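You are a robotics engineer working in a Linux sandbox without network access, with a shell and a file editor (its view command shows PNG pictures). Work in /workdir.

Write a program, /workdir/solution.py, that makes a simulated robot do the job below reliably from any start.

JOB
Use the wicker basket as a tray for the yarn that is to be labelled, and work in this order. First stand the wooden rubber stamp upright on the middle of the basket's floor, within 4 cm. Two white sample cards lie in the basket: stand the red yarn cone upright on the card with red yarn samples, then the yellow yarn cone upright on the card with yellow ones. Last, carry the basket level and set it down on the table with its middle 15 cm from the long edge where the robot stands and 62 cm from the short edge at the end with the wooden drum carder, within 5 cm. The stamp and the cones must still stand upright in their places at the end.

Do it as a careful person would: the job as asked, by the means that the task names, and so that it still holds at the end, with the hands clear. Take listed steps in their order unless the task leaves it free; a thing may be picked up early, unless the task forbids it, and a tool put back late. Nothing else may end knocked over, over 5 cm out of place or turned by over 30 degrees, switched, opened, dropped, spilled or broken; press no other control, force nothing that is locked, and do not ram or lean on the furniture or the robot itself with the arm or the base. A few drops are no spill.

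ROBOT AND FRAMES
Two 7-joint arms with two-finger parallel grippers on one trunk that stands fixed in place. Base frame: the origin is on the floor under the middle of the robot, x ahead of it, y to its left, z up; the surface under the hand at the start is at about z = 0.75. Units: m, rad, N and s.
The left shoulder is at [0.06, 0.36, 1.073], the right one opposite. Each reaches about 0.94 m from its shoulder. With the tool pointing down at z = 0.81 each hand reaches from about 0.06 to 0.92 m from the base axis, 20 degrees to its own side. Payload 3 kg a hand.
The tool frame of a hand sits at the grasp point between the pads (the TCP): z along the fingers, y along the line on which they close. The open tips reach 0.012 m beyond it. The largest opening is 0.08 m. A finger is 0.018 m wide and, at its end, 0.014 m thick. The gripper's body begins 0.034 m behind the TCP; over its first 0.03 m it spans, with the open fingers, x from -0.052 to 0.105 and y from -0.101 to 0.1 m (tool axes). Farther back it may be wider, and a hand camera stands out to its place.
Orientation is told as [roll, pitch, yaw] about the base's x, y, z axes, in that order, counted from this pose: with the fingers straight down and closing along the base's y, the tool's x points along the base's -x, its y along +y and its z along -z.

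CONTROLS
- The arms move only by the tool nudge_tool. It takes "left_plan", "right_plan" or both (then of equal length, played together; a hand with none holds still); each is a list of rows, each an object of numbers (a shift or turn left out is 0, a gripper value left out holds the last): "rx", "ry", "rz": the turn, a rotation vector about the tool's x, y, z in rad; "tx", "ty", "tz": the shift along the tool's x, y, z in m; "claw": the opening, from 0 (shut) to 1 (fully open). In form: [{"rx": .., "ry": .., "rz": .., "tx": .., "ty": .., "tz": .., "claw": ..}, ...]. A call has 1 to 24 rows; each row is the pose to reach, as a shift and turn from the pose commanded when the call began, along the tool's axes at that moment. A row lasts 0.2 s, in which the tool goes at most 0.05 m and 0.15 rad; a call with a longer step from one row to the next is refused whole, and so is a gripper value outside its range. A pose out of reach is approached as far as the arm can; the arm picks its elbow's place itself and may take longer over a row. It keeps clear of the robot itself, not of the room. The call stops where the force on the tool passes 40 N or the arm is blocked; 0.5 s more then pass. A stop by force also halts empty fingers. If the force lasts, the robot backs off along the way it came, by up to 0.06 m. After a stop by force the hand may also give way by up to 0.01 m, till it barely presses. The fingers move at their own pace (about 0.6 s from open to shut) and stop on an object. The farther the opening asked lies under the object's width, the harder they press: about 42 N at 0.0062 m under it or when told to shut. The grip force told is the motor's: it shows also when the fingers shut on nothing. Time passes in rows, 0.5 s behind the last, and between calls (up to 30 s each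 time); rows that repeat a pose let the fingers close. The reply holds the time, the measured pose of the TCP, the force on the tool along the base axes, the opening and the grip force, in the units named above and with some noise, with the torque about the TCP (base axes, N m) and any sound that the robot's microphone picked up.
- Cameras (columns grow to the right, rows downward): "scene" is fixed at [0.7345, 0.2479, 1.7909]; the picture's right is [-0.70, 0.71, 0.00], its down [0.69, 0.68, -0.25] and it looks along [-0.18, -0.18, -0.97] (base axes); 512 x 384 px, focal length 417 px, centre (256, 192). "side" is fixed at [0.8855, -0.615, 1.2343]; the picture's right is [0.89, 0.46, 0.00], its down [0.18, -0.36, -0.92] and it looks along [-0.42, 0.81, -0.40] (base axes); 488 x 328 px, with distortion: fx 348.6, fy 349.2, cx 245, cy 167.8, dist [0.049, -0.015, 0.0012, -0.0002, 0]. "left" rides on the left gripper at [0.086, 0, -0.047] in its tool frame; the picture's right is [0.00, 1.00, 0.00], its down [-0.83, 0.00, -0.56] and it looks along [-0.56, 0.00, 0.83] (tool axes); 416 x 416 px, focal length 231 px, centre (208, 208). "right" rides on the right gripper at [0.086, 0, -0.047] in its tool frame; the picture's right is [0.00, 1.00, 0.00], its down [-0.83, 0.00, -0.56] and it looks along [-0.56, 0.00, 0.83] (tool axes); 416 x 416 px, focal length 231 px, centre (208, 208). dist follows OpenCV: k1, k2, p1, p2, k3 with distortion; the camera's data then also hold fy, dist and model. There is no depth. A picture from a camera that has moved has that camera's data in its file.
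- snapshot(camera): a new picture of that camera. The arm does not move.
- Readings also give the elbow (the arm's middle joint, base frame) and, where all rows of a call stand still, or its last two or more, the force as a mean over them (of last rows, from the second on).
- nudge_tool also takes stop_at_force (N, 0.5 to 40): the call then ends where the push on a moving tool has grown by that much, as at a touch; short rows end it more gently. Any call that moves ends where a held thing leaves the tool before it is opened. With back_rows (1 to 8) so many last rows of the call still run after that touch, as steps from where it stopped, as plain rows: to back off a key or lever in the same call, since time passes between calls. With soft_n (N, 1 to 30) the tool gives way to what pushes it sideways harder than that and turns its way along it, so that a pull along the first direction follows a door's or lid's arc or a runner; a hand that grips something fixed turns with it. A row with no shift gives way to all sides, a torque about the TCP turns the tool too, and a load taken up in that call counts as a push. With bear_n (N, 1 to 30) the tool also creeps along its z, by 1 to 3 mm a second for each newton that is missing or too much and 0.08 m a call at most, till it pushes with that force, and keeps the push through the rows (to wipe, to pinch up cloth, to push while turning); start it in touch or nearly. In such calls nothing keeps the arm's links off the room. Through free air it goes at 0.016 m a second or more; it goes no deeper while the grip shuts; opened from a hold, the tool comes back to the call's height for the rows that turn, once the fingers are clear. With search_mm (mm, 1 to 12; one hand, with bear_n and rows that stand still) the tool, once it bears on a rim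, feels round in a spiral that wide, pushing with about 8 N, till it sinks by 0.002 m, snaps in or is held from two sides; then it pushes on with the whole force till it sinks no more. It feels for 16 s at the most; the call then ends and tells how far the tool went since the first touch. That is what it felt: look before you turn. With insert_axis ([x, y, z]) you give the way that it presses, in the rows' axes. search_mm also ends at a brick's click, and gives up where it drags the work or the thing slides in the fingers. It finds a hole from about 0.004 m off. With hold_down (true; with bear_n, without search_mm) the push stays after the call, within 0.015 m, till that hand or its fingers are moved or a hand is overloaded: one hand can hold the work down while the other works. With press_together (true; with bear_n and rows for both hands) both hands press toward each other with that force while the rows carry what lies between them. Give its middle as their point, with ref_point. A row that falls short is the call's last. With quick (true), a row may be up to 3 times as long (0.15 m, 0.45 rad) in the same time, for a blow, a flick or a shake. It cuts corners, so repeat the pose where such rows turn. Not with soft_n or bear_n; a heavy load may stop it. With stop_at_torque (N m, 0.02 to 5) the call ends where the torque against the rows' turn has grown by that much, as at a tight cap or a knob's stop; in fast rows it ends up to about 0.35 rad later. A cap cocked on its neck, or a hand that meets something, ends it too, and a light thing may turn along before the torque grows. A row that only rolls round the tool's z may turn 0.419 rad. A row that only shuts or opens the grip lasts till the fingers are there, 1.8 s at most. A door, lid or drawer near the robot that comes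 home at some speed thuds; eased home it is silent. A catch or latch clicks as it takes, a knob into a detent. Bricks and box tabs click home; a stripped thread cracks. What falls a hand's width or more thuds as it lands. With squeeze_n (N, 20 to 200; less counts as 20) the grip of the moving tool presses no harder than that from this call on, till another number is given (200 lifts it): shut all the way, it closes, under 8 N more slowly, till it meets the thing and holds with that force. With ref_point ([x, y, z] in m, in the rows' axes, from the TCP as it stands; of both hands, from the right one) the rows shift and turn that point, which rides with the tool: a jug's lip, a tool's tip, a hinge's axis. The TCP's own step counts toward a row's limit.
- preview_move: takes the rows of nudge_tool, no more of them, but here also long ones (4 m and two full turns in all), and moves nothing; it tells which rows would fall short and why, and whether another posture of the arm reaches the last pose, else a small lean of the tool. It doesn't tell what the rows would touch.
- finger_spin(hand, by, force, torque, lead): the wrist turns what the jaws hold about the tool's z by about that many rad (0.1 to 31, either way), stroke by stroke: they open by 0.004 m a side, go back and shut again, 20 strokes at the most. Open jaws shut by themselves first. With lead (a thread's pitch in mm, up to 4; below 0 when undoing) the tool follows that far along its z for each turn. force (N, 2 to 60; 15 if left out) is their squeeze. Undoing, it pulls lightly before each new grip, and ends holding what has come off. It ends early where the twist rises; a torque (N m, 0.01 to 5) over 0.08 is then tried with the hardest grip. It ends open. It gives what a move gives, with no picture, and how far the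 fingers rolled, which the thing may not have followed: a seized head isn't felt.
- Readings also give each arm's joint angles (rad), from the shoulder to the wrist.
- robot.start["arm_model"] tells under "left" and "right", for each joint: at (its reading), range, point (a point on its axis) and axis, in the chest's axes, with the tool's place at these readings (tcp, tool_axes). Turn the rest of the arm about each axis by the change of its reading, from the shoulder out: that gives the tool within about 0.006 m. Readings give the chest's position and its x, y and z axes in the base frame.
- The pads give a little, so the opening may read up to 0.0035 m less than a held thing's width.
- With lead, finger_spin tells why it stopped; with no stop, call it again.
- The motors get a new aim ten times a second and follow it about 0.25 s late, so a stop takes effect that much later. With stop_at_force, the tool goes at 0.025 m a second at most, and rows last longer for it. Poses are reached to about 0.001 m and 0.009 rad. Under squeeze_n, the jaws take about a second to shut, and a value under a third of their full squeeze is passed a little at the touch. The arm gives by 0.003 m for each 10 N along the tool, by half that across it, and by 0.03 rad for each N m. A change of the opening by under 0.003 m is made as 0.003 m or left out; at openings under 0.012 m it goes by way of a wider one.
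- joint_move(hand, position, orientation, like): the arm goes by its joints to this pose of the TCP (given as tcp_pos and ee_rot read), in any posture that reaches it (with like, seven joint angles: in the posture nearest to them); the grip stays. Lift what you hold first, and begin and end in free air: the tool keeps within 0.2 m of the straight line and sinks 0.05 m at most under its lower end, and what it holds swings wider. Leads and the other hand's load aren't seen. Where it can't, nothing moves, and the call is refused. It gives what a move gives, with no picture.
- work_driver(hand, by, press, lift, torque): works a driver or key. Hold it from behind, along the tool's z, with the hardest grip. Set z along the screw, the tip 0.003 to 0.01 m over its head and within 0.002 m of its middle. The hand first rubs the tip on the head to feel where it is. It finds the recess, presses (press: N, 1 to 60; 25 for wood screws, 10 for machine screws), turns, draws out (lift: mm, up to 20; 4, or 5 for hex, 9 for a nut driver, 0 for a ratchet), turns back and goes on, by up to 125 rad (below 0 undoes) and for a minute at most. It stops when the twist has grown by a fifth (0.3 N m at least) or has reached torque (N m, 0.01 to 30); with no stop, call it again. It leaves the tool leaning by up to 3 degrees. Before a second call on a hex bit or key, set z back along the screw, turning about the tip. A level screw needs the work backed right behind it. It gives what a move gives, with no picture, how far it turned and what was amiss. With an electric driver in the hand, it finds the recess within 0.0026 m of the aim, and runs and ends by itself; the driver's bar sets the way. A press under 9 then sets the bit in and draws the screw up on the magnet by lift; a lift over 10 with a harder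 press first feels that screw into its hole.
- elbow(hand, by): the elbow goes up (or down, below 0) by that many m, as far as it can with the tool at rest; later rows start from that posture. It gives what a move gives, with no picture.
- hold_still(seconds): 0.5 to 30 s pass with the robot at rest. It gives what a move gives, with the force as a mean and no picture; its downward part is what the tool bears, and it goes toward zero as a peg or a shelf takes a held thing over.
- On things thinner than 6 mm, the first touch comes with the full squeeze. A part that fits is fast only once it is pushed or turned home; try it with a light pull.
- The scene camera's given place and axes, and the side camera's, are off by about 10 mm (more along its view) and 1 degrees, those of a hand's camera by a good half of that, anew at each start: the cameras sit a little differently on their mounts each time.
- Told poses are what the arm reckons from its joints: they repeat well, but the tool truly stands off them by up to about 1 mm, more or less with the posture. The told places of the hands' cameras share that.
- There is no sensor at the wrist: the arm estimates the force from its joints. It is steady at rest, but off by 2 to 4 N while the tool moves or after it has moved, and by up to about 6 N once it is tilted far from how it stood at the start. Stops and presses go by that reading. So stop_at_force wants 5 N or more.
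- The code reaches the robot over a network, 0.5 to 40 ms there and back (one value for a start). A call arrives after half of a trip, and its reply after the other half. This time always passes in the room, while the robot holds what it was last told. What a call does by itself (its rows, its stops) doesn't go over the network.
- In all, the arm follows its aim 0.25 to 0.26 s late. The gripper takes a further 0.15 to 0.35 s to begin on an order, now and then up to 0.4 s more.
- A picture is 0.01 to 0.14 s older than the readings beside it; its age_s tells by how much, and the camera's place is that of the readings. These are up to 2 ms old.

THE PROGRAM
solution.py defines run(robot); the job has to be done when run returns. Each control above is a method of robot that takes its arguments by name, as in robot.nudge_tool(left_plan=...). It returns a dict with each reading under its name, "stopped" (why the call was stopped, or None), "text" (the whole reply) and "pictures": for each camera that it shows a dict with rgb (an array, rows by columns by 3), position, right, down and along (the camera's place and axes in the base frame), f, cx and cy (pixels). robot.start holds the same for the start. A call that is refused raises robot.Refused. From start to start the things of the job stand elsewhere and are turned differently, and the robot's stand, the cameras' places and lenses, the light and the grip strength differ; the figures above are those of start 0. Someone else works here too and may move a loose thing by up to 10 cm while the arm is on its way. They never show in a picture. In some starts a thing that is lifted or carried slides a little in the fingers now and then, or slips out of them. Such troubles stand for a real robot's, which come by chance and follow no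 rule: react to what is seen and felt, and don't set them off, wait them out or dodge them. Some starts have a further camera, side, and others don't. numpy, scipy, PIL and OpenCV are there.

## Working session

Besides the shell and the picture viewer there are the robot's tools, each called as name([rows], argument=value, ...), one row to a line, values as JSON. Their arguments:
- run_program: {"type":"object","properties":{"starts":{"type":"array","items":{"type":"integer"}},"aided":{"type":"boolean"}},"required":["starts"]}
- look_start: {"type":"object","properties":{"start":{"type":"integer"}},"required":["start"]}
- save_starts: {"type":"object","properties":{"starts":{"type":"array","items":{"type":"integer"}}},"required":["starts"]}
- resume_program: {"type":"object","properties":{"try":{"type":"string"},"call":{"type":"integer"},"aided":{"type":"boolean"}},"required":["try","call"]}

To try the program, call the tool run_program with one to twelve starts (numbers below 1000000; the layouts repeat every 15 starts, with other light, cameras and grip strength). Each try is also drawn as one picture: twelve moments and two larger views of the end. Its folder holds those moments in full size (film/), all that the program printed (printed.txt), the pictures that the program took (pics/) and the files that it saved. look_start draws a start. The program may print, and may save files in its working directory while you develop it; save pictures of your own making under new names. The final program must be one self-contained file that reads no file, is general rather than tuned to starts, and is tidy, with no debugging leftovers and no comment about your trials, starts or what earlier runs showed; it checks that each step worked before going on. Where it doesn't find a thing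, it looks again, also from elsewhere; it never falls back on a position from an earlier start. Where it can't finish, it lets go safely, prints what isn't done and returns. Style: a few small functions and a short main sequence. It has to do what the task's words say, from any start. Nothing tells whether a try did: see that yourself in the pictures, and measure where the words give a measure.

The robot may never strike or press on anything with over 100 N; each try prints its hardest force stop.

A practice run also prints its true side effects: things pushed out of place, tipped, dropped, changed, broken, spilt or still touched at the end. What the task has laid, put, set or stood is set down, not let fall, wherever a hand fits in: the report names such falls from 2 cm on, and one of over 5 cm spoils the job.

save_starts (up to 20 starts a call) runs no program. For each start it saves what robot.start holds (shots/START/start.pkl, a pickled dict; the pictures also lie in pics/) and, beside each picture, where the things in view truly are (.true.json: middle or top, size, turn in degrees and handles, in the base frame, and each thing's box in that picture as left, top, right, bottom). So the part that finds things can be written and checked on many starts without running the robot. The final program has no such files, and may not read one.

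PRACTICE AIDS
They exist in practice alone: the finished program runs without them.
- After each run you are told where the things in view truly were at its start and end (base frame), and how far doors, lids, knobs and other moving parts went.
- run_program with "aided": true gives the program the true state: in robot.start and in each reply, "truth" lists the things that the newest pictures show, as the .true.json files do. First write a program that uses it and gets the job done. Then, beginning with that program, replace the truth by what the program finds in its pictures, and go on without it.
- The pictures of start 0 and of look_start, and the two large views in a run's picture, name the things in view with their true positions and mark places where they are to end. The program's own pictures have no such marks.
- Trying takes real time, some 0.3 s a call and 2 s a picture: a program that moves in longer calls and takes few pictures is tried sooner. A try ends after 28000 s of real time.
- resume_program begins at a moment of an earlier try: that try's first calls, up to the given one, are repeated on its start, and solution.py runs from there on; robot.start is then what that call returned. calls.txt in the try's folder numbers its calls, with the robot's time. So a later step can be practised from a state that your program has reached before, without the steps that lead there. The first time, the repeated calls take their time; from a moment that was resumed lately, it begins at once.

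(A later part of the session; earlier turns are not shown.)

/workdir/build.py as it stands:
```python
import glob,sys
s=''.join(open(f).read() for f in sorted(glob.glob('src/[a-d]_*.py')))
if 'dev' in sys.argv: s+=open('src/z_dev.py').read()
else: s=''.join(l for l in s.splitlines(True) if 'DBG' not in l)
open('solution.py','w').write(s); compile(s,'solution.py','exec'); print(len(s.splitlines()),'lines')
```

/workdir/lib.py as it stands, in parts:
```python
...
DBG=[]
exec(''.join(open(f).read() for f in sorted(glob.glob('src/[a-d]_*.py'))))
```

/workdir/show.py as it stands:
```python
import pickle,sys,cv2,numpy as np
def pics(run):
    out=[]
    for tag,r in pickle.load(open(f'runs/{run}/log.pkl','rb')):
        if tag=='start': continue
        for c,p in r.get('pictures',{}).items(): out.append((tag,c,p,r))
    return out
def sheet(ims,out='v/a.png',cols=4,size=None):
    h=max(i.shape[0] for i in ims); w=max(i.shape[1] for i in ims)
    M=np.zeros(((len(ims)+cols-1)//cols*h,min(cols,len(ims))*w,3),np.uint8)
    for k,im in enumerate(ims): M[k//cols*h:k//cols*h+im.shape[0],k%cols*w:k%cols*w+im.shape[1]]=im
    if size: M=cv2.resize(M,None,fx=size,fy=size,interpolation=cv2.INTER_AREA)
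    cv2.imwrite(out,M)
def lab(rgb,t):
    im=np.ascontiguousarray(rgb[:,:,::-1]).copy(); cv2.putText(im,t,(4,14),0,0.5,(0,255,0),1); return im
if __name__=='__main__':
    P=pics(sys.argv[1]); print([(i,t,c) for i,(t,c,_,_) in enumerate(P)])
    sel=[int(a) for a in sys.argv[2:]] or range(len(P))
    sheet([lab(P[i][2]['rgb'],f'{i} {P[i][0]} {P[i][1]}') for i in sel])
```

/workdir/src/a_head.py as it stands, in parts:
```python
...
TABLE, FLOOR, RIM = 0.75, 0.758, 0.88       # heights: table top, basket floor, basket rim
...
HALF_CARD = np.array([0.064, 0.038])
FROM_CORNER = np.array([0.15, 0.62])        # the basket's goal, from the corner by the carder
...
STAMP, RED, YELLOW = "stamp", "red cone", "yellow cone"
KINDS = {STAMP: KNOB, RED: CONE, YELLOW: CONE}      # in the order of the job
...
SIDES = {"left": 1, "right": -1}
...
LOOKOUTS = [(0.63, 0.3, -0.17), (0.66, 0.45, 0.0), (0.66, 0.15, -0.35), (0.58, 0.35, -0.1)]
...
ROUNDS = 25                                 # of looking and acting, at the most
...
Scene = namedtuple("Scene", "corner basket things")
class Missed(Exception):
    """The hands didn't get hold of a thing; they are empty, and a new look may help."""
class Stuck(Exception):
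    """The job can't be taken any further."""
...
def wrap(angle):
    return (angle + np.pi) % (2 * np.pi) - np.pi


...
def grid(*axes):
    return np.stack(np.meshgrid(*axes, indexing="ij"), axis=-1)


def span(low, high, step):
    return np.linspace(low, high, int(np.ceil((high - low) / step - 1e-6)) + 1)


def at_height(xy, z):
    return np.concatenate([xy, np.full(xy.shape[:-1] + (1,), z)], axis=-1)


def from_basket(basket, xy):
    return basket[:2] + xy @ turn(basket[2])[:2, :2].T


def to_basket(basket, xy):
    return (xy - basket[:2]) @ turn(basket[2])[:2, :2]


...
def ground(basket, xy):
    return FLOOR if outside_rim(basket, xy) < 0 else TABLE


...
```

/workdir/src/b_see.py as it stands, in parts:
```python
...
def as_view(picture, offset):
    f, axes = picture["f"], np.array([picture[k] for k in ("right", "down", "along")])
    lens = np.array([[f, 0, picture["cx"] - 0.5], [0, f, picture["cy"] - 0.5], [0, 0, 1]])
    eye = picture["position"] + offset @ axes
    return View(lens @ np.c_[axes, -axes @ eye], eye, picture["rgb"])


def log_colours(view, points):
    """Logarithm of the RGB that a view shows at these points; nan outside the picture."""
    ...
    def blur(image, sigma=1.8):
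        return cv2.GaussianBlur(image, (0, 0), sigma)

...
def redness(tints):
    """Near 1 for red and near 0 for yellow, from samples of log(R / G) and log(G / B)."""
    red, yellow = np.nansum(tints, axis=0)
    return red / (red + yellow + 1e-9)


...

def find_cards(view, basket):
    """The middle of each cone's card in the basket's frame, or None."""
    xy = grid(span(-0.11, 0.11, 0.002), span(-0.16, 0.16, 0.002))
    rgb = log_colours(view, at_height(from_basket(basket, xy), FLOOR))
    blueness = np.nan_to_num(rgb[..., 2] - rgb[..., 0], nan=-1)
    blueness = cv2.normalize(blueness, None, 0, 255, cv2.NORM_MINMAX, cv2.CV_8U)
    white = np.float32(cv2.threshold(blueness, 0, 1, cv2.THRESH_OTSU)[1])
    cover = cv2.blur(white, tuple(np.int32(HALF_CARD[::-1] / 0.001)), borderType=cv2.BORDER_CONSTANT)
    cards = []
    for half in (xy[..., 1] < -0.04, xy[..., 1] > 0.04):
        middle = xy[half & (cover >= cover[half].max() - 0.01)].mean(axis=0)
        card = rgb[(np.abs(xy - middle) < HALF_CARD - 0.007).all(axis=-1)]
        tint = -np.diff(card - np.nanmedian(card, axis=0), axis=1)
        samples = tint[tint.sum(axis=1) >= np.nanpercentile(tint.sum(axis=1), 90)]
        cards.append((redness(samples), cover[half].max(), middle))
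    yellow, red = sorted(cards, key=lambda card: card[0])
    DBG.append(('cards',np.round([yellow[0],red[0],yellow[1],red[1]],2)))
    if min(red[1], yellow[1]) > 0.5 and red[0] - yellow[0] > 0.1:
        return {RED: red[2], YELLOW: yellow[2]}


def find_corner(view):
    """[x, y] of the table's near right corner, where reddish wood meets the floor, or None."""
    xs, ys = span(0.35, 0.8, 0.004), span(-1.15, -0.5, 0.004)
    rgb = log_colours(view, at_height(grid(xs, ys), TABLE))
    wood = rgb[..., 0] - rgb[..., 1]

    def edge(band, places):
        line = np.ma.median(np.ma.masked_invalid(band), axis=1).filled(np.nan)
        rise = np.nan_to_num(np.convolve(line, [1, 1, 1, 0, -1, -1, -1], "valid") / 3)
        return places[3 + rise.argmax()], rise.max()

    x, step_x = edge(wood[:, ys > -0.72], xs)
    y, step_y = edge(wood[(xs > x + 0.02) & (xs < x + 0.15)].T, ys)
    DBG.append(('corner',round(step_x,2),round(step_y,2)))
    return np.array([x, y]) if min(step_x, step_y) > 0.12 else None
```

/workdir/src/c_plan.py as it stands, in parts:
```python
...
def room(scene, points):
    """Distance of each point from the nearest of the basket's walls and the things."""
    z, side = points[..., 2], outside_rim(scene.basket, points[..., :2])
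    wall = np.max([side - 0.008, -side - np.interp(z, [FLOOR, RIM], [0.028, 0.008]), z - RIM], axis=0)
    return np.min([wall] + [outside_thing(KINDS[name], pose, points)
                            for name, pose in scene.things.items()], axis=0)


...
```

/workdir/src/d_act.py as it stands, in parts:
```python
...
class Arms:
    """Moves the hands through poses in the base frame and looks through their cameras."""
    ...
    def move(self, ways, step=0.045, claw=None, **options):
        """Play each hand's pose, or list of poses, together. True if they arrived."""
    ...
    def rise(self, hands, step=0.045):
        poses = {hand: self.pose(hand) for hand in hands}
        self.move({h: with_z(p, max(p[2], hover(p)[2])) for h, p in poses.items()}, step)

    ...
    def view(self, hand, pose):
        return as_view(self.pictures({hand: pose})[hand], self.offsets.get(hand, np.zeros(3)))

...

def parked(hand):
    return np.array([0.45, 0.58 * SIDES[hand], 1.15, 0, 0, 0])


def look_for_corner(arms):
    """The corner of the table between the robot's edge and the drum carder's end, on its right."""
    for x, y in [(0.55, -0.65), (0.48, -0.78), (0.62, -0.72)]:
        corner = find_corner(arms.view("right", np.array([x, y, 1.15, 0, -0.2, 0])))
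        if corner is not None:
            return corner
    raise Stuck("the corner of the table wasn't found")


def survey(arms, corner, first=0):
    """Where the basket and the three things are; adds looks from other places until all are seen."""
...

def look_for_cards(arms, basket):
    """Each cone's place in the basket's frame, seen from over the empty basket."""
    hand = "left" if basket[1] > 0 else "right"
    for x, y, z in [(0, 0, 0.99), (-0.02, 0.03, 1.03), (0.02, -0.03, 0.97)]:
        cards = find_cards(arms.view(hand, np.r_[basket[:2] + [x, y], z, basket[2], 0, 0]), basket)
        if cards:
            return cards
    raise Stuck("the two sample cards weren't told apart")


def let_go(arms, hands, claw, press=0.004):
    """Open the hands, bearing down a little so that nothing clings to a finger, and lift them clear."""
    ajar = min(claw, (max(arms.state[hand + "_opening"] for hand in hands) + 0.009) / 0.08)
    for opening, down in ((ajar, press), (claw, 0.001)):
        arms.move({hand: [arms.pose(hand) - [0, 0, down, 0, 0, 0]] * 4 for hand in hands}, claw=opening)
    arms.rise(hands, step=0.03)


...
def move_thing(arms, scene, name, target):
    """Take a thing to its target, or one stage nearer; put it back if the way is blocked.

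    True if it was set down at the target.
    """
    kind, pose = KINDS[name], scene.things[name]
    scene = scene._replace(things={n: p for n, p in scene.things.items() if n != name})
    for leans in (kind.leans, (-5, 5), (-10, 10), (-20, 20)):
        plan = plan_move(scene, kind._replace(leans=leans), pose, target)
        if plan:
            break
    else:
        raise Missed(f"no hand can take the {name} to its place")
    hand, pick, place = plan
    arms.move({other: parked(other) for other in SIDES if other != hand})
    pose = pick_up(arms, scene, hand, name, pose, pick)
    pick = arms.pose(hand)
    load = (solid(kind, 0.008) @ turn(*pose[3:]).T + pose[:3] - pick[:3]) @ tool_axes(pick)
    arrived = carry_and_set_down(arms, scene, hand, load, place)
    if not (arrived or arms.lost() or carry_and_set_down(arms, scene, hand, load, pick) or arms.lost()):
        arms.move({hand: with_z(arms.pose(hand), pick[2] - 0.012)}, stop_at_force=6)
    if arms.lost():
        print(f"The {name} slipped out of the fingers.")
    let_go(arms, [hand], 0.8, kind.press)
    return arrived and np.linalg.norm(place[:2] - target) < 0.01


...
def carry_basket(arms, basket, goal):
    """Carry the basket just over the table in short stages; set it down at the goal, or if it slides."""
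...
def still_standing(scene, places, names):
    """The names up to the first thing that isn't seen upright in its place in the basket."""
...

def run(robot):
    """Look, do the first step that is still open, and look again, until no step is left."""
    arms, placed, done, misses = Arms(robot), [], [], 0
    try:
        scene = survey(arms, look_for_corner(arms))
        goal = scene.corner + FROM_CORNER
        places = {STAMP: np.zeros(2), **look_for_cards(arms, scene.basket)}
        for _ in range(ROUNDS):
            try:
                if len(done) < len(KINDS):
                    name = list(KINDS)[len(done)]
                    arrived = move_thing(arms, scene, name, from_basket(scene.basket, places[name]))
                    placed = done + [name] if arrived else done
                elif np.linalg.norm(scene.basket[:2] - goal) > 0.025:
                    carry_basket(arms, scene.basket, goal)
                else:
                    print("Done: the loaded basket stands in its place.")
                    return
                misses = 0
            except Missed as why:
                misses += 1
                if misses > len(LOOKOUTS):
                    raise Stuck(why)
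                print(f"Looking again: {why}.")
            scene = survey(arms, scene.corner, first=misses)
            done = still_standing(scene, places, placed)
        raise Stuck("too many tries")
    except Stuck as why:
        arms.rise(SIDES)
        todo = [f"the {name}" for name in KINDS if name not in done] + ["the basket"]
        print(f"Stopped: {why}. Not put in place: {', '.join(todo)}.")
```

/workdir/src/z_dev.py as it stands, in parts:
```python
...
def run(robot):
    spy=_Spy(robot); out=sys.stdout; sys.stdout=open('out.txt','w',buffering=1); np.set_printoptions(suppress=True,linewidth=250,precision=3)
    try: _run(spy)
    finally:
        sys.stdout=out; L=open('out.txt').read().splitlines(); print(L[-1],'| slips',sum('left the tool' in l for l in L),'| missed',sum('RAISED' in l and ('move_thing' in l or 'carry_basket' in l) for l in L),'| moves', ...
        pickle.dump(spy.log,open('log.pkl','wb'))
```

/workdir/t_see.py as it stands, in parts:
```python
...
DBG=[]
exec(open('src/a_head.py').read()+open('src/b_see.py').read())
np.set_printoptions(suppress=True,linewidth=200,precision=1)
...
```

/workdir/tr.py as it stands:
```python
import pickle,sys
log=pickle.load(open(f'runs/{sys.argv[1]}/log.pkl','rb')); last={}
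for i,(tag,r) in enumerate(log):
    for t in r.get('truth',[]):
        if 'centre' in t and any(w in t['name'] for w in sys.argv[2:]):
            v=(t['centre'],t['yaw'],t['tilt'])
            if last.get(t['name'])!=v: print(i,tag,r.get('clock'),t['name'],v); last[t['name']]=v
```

View /workdir/runs/047_start320/film.png

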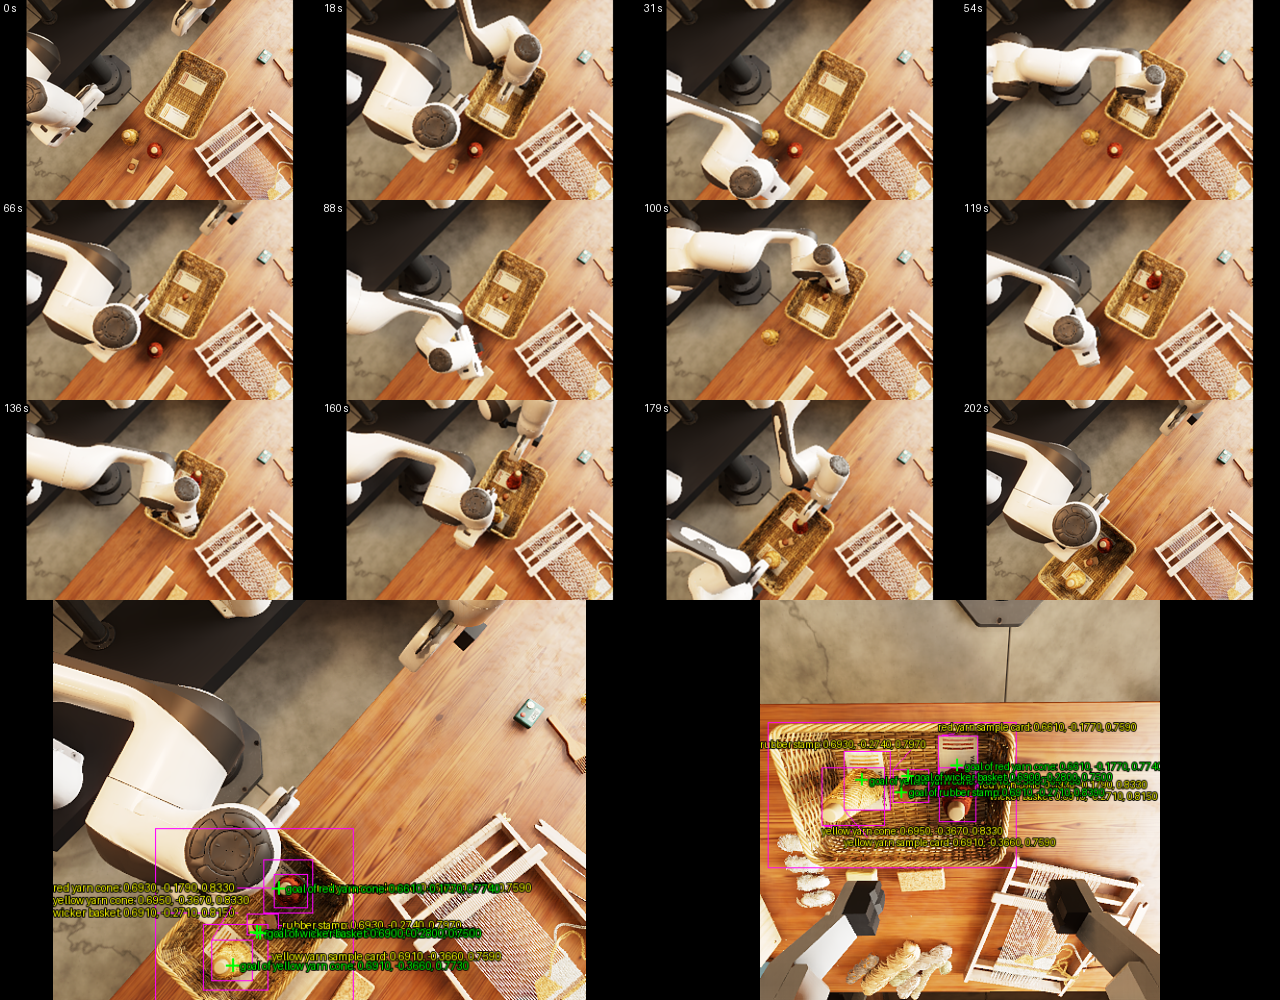

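```bash
cd /workdir && cat > rect.py <<'E'
import sys,json,glob,cv2,numpy as np
DBG=[]
exec(''.join(open(f).read() for f in sorted(glob.glob('src/[a-d]_*.py'))))
from show import sheet,lab
def load(run,n):
    f=glob.glob(f'runs/{run}/pics/{n}.png')[0]; j=json.load(open(f[:-4]+'.json')); j={k:np.array(v) if isinstance(v,list) else v for k,v in j.items()}
    j['rgb']=cv2.imread(f)[:,:,::-1].copy(); return j
def rect(view,b):
    xy=grid(span(-0.13,0.13,0.001),span(-0.19,0.19,0.001))
    return np.uint8(np.clip(np.nan_to_num(np.exp(log_colours(view,at_height(from_basket(b,xy),FLOOR)))-8),0,255))
if __name__=='__main__':
    b=np.array(eval(sys.argv[2])); sheet([lab(rect(as_view(load(sys.argv[1],n),np.zeros(3)),b),n) for n in sys.argv[3:]],cols=3)
E
cat runs/047_start320/pics/023_left.json | head -c 600; python3 rect.py 047_start320 "[0.693,0.109,0.1745]" 019_left 023_left 051_left 064_left 106_left 146_left; grep -n "" runs/047_start320/calls.txt | sed -n '20,48p' | awk '{printf "%s:%s%s ",$1,$2,substr($4,1,1)}'; ls runs/047_start320/film
```

```text
{"position": [0.6102, 0.0986, 1.0382], "right": [-0.1742, 0.9847, -0.0003], "down": [0.8143, 0.1443, 0.5621], "along": [0.5536, 0.0977, -0.8271], "f": 230.6, "cx": 208.0, "cy": 208.0, "age_s": 0.02}20:20:18.4s 21:21:22.4n 22:22:26.1n 23:23:26.1s 24:24:27.4n 25:25:27.4s 26:26:28.7n 27:27:28.7s 28:28:30.1n 29:29:30.1s 30:30:31.4n 31:31:31.4s 32:32:34.1n 33:33:41.7n 34:34:43.2n 35:35:47.5n 36:36:51.0n 37:37:52.3n 38:38:54.1n 39:39:55.9n 40:40:57.3n 41:41:60.0n 42:42:60.0s 43:43:60.1s 44:44:61.6n 45:45:61.6s 46:46:61.6s 47:47:63.1n 48:48:63.1s 00_0s.png
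01_18s.png
02_31s.png
03_54s.png
04_66s.png
05_88s.png
06_100s.png
07_119s.png
08_136s.png
09_160s.png
10_179s.png
11_202s.png
```

View /workdir/v/a.png

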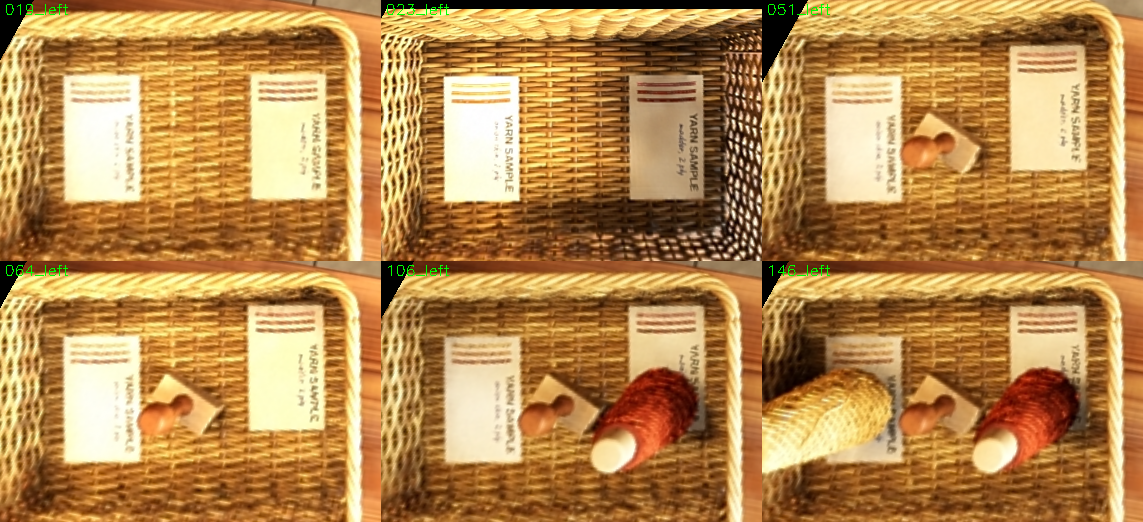

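```bash
cd /workdir && cat > mv2.py <<'E'
import pickle,sys,glob,numpy as np
n=0
for d in sorted(glob.glob('runs/0[2-4]*')):
    try: log=pickle.load(open(d+'/log.pkl','rb'))
    except Exception: continue
    if not any('truth' in r for t,r in log[:3]): continue
    n+=1; first={}; done=set(); held=False
    for i,(tag,r) in enumerate(log):
        if r.get('left_opening',1)<0.02 and r.get('right_opening',1)<0.02: break
        for t in r.get('truth',[]):
            if 'centre' not in t or t['name'] in done or 'wool' in t['name']: continue
            c=np.array(t['centre']); f=first.setdefault(t['name'],[])
            if f and min(np.linalg.norm(c-x) for x in f)>0.012:
                done.add(t['name'])
                gripped=any(q.get(h+'_opening',1)<0.06 and np.linalg.norm(np.array(q[h+'_tcp_pos'][:2])-f[0][:2])<0.03 for _,q in log[:i+1] for h in('left','right') if h+'_tcp_pos' in q)
                if not gripped and any(w in t['name'] for w in('card','basket','stamp','yarn cone')): print(d,i,t['name'],f[0],c)
            if not f: f.append(c)
print(n,'logs')
E
python3 mv2.py | cut -c1-150 | tail -20; python3 - <<'E'
import cv2,sys
sys.path.insert(0,'/workdir')
from show import sheet
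ims=[cv2.imread(f'runs/047_start320/film/{n}.png') for n in('00_0s','02_31s','03_54s','04_66s')]
print(ims[0].shape)
sheet([cv2.resize(i[70:290,210:410],None,fx=1.4,fy=1.4) for i in ims])
E
```

```text
runs/028_start5 33 yellow yarn cone [ 0.725 -0.178  0.778] [ 0.612 -0.182  0.885]
runs/029_start6 33 yellow yarn cone [0.628 0.017 0.778] [ 0.558 -0.2    0.881]
runs/030_start11 33 yellow yarn cone [0.658 0.019 0.778] [ 0.608 -0.151  0.86 ]
runs/031_start12 63 yellow yarn cone [0.667 0.096 0.778] [ 0.599 -0.176  0.855]
63 logs
(400, 640, 3)
```

View /workdir/v/a.png

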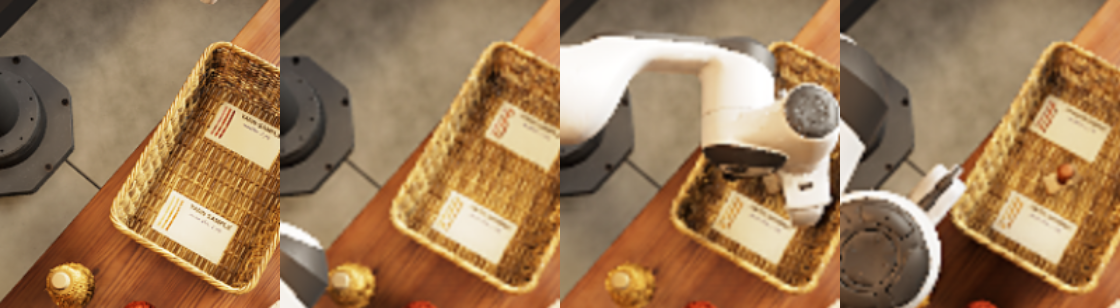

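```bash
cd /workdir && python3 build.py dev
```

```text
787 lines
```

run_program(starts=[320], aided=true)

```text
start 320: the program ran to its end; ended at 206 s after 177 calls; force stops 0; side effects: none; picture: runs/048_start320/film.png
truly, at the start (base frame, m): rubber stamp middle [0.71, -0.282, 0.789], turned 106.0 degrees; wicker basket middle [0.693, 0.109, 0.815], turned 100.0 degrees; red yarn cone middle [0.742, -0.167, 0.825], turned -83.0 degrees; red yarn sample card middle [0.676, 0.203, 0.759], turned 10.0 degrees; yellow yarn cone middle [0.618, -0.194, 0.825], turned 84.0 degrees; yellow yarn sample card middle [0.71, 0.015, 0.759], turned 10.0 degrees; pine table front strip top [0.67, 0.05, 0.75], turned -90.0 degrees
truly, at the end (base frame, m): rubber stamp middle [0.692, -0.271, 0.797], turned 55.0 degrees; wicker basket middle [0.691, -0.272, 0.815], turned 90.0 degrees; red yarn cone middle [0.692, -0.184, 0.833], turned -93.0 degrees; red yarn sample card middle [0.691, -0.18, 0.759], turned 0.0 degrees; yellow yarn cone middle [0.694, -0.364, 0.833], turned 74.0 degrees; yellow yarn sample card middle [0.692, -0.365, 0.759], turned 0.0 degrees; pine table front strip top [0.67, 0.05, 0.75], turned -90.0 degrees
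truly, parts that move: warp beam turns from 0 (shut) to -14 (open) degrees: -0 at the start, -0 to -0 on the way, -0 at the end; warp beam wing nut turns from 0 (shut) to 180 (open) degrees: 0 at the start, 0 to 0 on the way, 0 at the end; row counter count key slides from 0 (shut) to 2 (open) mm: -0 at the start, -0 to -0 on the way, -0 at the end; row counter reset key slides from 0 (shut) to 2 (open) mm: -0 at the start, -0 to -0 on the way, -0 at the end
Done: the loaded basket stands in its place. | slips 0 | missed 0 | moves 3 carries 1
```

```bash
cd /workdir && cp final_v2.py solution.py; python3 tr.py 048_start320 "red yarn sample" | head -5; grep -E "^   #(3[2-9]|40) " runs/048_start320/out.txt | cut -c1-120
```

```text
0 start 0.0 red yarn sample card ([0.676, 0.203, 0.759], 10.0, 0)
71 move 97.3 red yarn sample card ([0.677, 0.203, 0.759], 10.0, 0)
143 move 175.5 red yarn sample card ([0.678, 0.201, 0.759], 10.0, 0)
144 move 176.4 red yarn sample card ([0.678, 0.201, 0.798], 10.0, 0)
145 move 177.5 red yarn sample card ([0.683, 0.169, 0.801], 6.0, 0)
   #32 34.4 rows 1  [('r', [0.7105, -0.2755, 0.9721], [0.3, 0.4, 1.4], 0.0801)]  
   #33 42.0 rows 4 {'stop_at_force': 10} [('r', [0.7103, -0.2762, 0.7947], [-0.2, 0.4, 0.2], 0.0801)]  
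   #34 43.4 rows 1 {'squeeze_n': 40} [('r', [0.7103, -0.2762, 0.7943], [-0.2, 0.4, 0.2], 0.0156)]  
   #35 47.6 rows 17  [('r', [0.6952, 0.1144, 0.8381], [-2.0, -0.3, -1.1], 0.0153)]  
   #36 51.1 rows 16 {'stop_at_force': 6} [('r', [0.6955, 0.1135, 0.8009], [-0.2, 0.0, -0.2], 0.0144)] stopped in row 15 
   #37 52.5 rows 4  [('r', [0.6964, 0.114, 0.8005], [-4.5, -2.3, 14.3], 0.0234)]  
   #38 54.3 rows 4  [('r', [0.6968, 0.1145, 0.8005], [-3.7, -1.1, 15.7], 0.0636)]  
   #39 56.0 rows 6  [('r', [0.6969, 0.1142, 0.9607], [-1.4, -0.7, -1.0], 0.0636)]  
   #40 57.4 rows 1  [('l', [0.4504, 0.58, 1.1505], [0.8, -0.6, -0.3], 0.0801), ('r', [0.6971, 0.1145, 0.9731], [-2.0, -0
```

```bash
cd /workdir && cp -r src src_v2 && python3 - <<'E'
p='src/b_see.py'; s=open(p).read()
a=s.index('def find_cards'); b=s.index('def find_corner')
s=s[:a]+'''def find_cards(view, scene):
    """Redness and middle, in the basket's frame, of the card at each end; the less red one first."""
    xy = grid(span(-0.11, 0.11, 0.002), span(-0.16, 0.16, 0.002))
    floor = at_height(from_basket(scene.basket, xy), FLOOR)
    rgb = log_colours(view, floor)
    for share in span(0.03, 0.6, 0.03):         # hidden floor counts neither as card nor as wicker
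        rgb[room(scene, floor + share * (view.eye - floor)) < 0.005] = np.nan
    seen, white = np.isfinite(rgb[..., 0]), np.zeros(xy.shape[:2])
    if seen.mean() < 0.2:
        return []
    blueness = cv2.normalize(rgb[seen] @ [-1, 0, 1], None, 0, 255, cv2.NORM_MINMAX, cv2.CV_8U)
    white[seen] = cv2.threshold(blueness, 0, 2, cv2.THRESH_OTSU)[1].ravel() - 1.0
    cover = cv2.blur(white, tuple(np.int32(HALF_CARD[::-1] / 0.001)), borderType=cv2.BORDER_CONSTANT)
    cards = []
    for half in (xy[..., 1] < 0, xy[..., 1] > 0):
        DBG.append(('cover',round(cover[half].max(),2)))
        if cover[half].max() < 0.15:
            return []
        middle = xy[half & (cover >= cover[half].max() - 0.01)].mean(axis=0)
        card = rgb[seen & (np.abs(xy - middle) < HALF_CARD - 0.007).all(axis=-1)]
        tint = -np.diff(card - np.median(card, axis=0), axis=1)
        samples = tint[tint.sum(axis=1) >= np.percentile(tint.sum(axis=1), 90)]
        cards.append((redness(samples), middle))
    DBG.append(('cards',np.round([c[0] for c in cards],2)))
    return sorted(cards, key=lambda card: card[0])


'''+s[b:]
open(p,'w').write(s)

p='src/d_act.py'; s=open(p).read()
a=s.index('def parked'); b=s.index('def look_for_corner')
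s=s[:a]+'''def park(arms, hands):
    arms.move({hand: np.array([0.45, 0.58 * SIDES[hand], 1.15, 0, 0, 0]) for hand in hands})


'''+s[b:]
a=s.index('def look_for_cards'); b=s.index('def let_go')
s=s[:a]+'''def look_for_cards(arms, scene, known):
    """Where each cone's card lies in the basket's frame. Once `known`, a card is told by its end."""
    hand, basket = "left" if scene.basket[1] > 0 else "right", scene.basket
    park(arms, SIDES.keys() - {hand})
    for x, y, z in [(0, 0, 0.99), (-0.02, 0.03, 1.03), (0.02, -0.03, 0.98)]:
        cards = find_cards(arms.view(hand, np.r_[basket[:2] + [x, y], z, basket[2], 0, 0]), scene)
        if cards and known:
            return {name: xy for name in known for _, xy in cards if xy[1] * known[name][1] > 0}
        if cards and cards[1][0] - cards[0][0] > 0.1:
            return {YELLOW: cards[0][1], RED: cards[1][1]}
    if known:
        return known
    raise Stuck("the two sample cards weren't told apart")


'''+s[b:]
s=s.replace('''    arms.move({other: parked(other) for other in SIDES if other != hand})
''','''    park(arms, SIDES.keys() - {hand})
''')
s=s.replace('''    for leans in (kind.leans, (-5''','''    if room(scene, np.r_[target, FLOOR + 0.02]) < 0.024:
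        raise Missed(f"the place of the {name} isn't free")
    for leans in (kind.leans, (-5''')
a=s.index('def run(robot)')
s=s[:a]+'''def run(robot):
    """Look, do the first step that is still open, and look again, until no step is left."""
    arms, cards, placed, done, misses = Arms(robot), {}, [], [], 0
    try:
        corner = look_for_corner(arms)
        for _ in range(ROUNDS):
            scene = survey(arms, corner, first=misses)
            cards = look_for_cards(arms, scene, cards)
            places = {STAMP: np.zeros(2), **cards}
            done = still_standing(scene, places, placed)
            try:
                if len(done) < len(KINDS):
                    name = list(KINDS)[len(done)]
                    arrived = move_thing(arms, scene, name, from_basket(scene.basket, places[name]))
                    placed = done + [name] if arrived else done
                elif np.linalg.norm(corner + FROM_CORNER - scene.basket[:2]) > 0.025:
                    carry_basket(arms, scene.basket, corner + FROM_CORNER)
                else:
                    print("Done: the loaded basket stands in its place.")
                    break
                misses = 0
            except Missed as why:
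                misses += 1
                if misses > len(LOOKOUTS):
                    raise Stuck(why)
                print(f"Looking again: {why}.")
        else:
            raise Stuck("too many tries")
    except Stuck as why:
        todo = [f"the {name}" for name in KINDS if name not in done] + ["the basket"]
        print(f"Stopped: {why}. Not put in place: {', '.join(todo)}.")
    arms.rise(SIDES)
    park(arms, SIDES)
'''
open(p,'w').write(s)
p='src/z_dev.py'; s=open(p).read()
s=s.replace("print(L[-1],","print([l for l in L if l[:4] in('Done','Stop')],")
open(p,'w').write(s)
E
python3 build.py dev
cat > t_cards.py <<'E'
"""Card finder on the logged survey pictures (slanted, with things in the basket) and card looks."""
import pickle,sys,glob,numpy as np,warnings
DBG=[]
exec(''.join(open(f).read() for f in sorted(glob.glob('src/[a-d]_*.py'))))
NAMES={STAMP:'rubber stamp',RED:'red yarn cone',YELLOW:'yellow yarn cone'}
for d in sorted(sum([glob.glob('runs/'+a+'*') for a in sys.argv[1:]],[])):
    log=pickle.load(open(d+'/log.pkl','rb')); T={}; out=[]; first=True
    for i,(tag,r) in enumerate(log):
        for t in r.get('truth',[]): T[t['name']]=t
        if tag!='snap': continue
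        (h,p),=r['pictures'].items(); tb=T['wicker basket']; b=np.r_[tb['centre'][:2],wrap(2*np.radians(tb['yaw']-90))/2]
        if np.linalg.norm(np.array(r[h+'_tcp_pos'])-[*b[:2],0.99])>0.012: continue
        things={n:np.r_[T[t]['centre'][:2],ground(b,np.array(T[t]['centre'][:2])),0,0] for n,t in NAMES.items()}
        DBG.clear(); c=find_cards(as_view(p,np.zeros(3)),Scene(None,b,things)); tr=[to_basket(b,np.array(T[n+' yarn sample card']['centre'][:2])) for n in('yellow','red')]
        if first and c: out.append('hue %.2f %.2f %s'%(c[0][0],c[1][0],'ok' if c[0][1][1]*tr[0][1]>0 else 'WRONG'))
        first=False
        out.append('[%s c%.2f]'%(' '.join('%.0f'%(1000*min(np.linalg.norm(m-t) for t in tr)) for _,m in c),min(x[1] for x in DBG if x[0]=='cover')))
    print(d[5:],*out)
E
python3 t_cards.py 032_ 035_ 040_ 041_ | awk '{print $3,$4,$5,$6,$7,$8}' | paste - - - 
```

```text
802 linesTraceback (most recent call last):
  File "/workdir/t_cards.py", line 12, in <module>
    if np.linalg.norm(np.array(r[h+'_tcp_pos'])-[*b[:2],0.99])>0.012: continue
                               ~^^^^^^^^^^^^^^
KeyError: 'right_tcp_pos'
```

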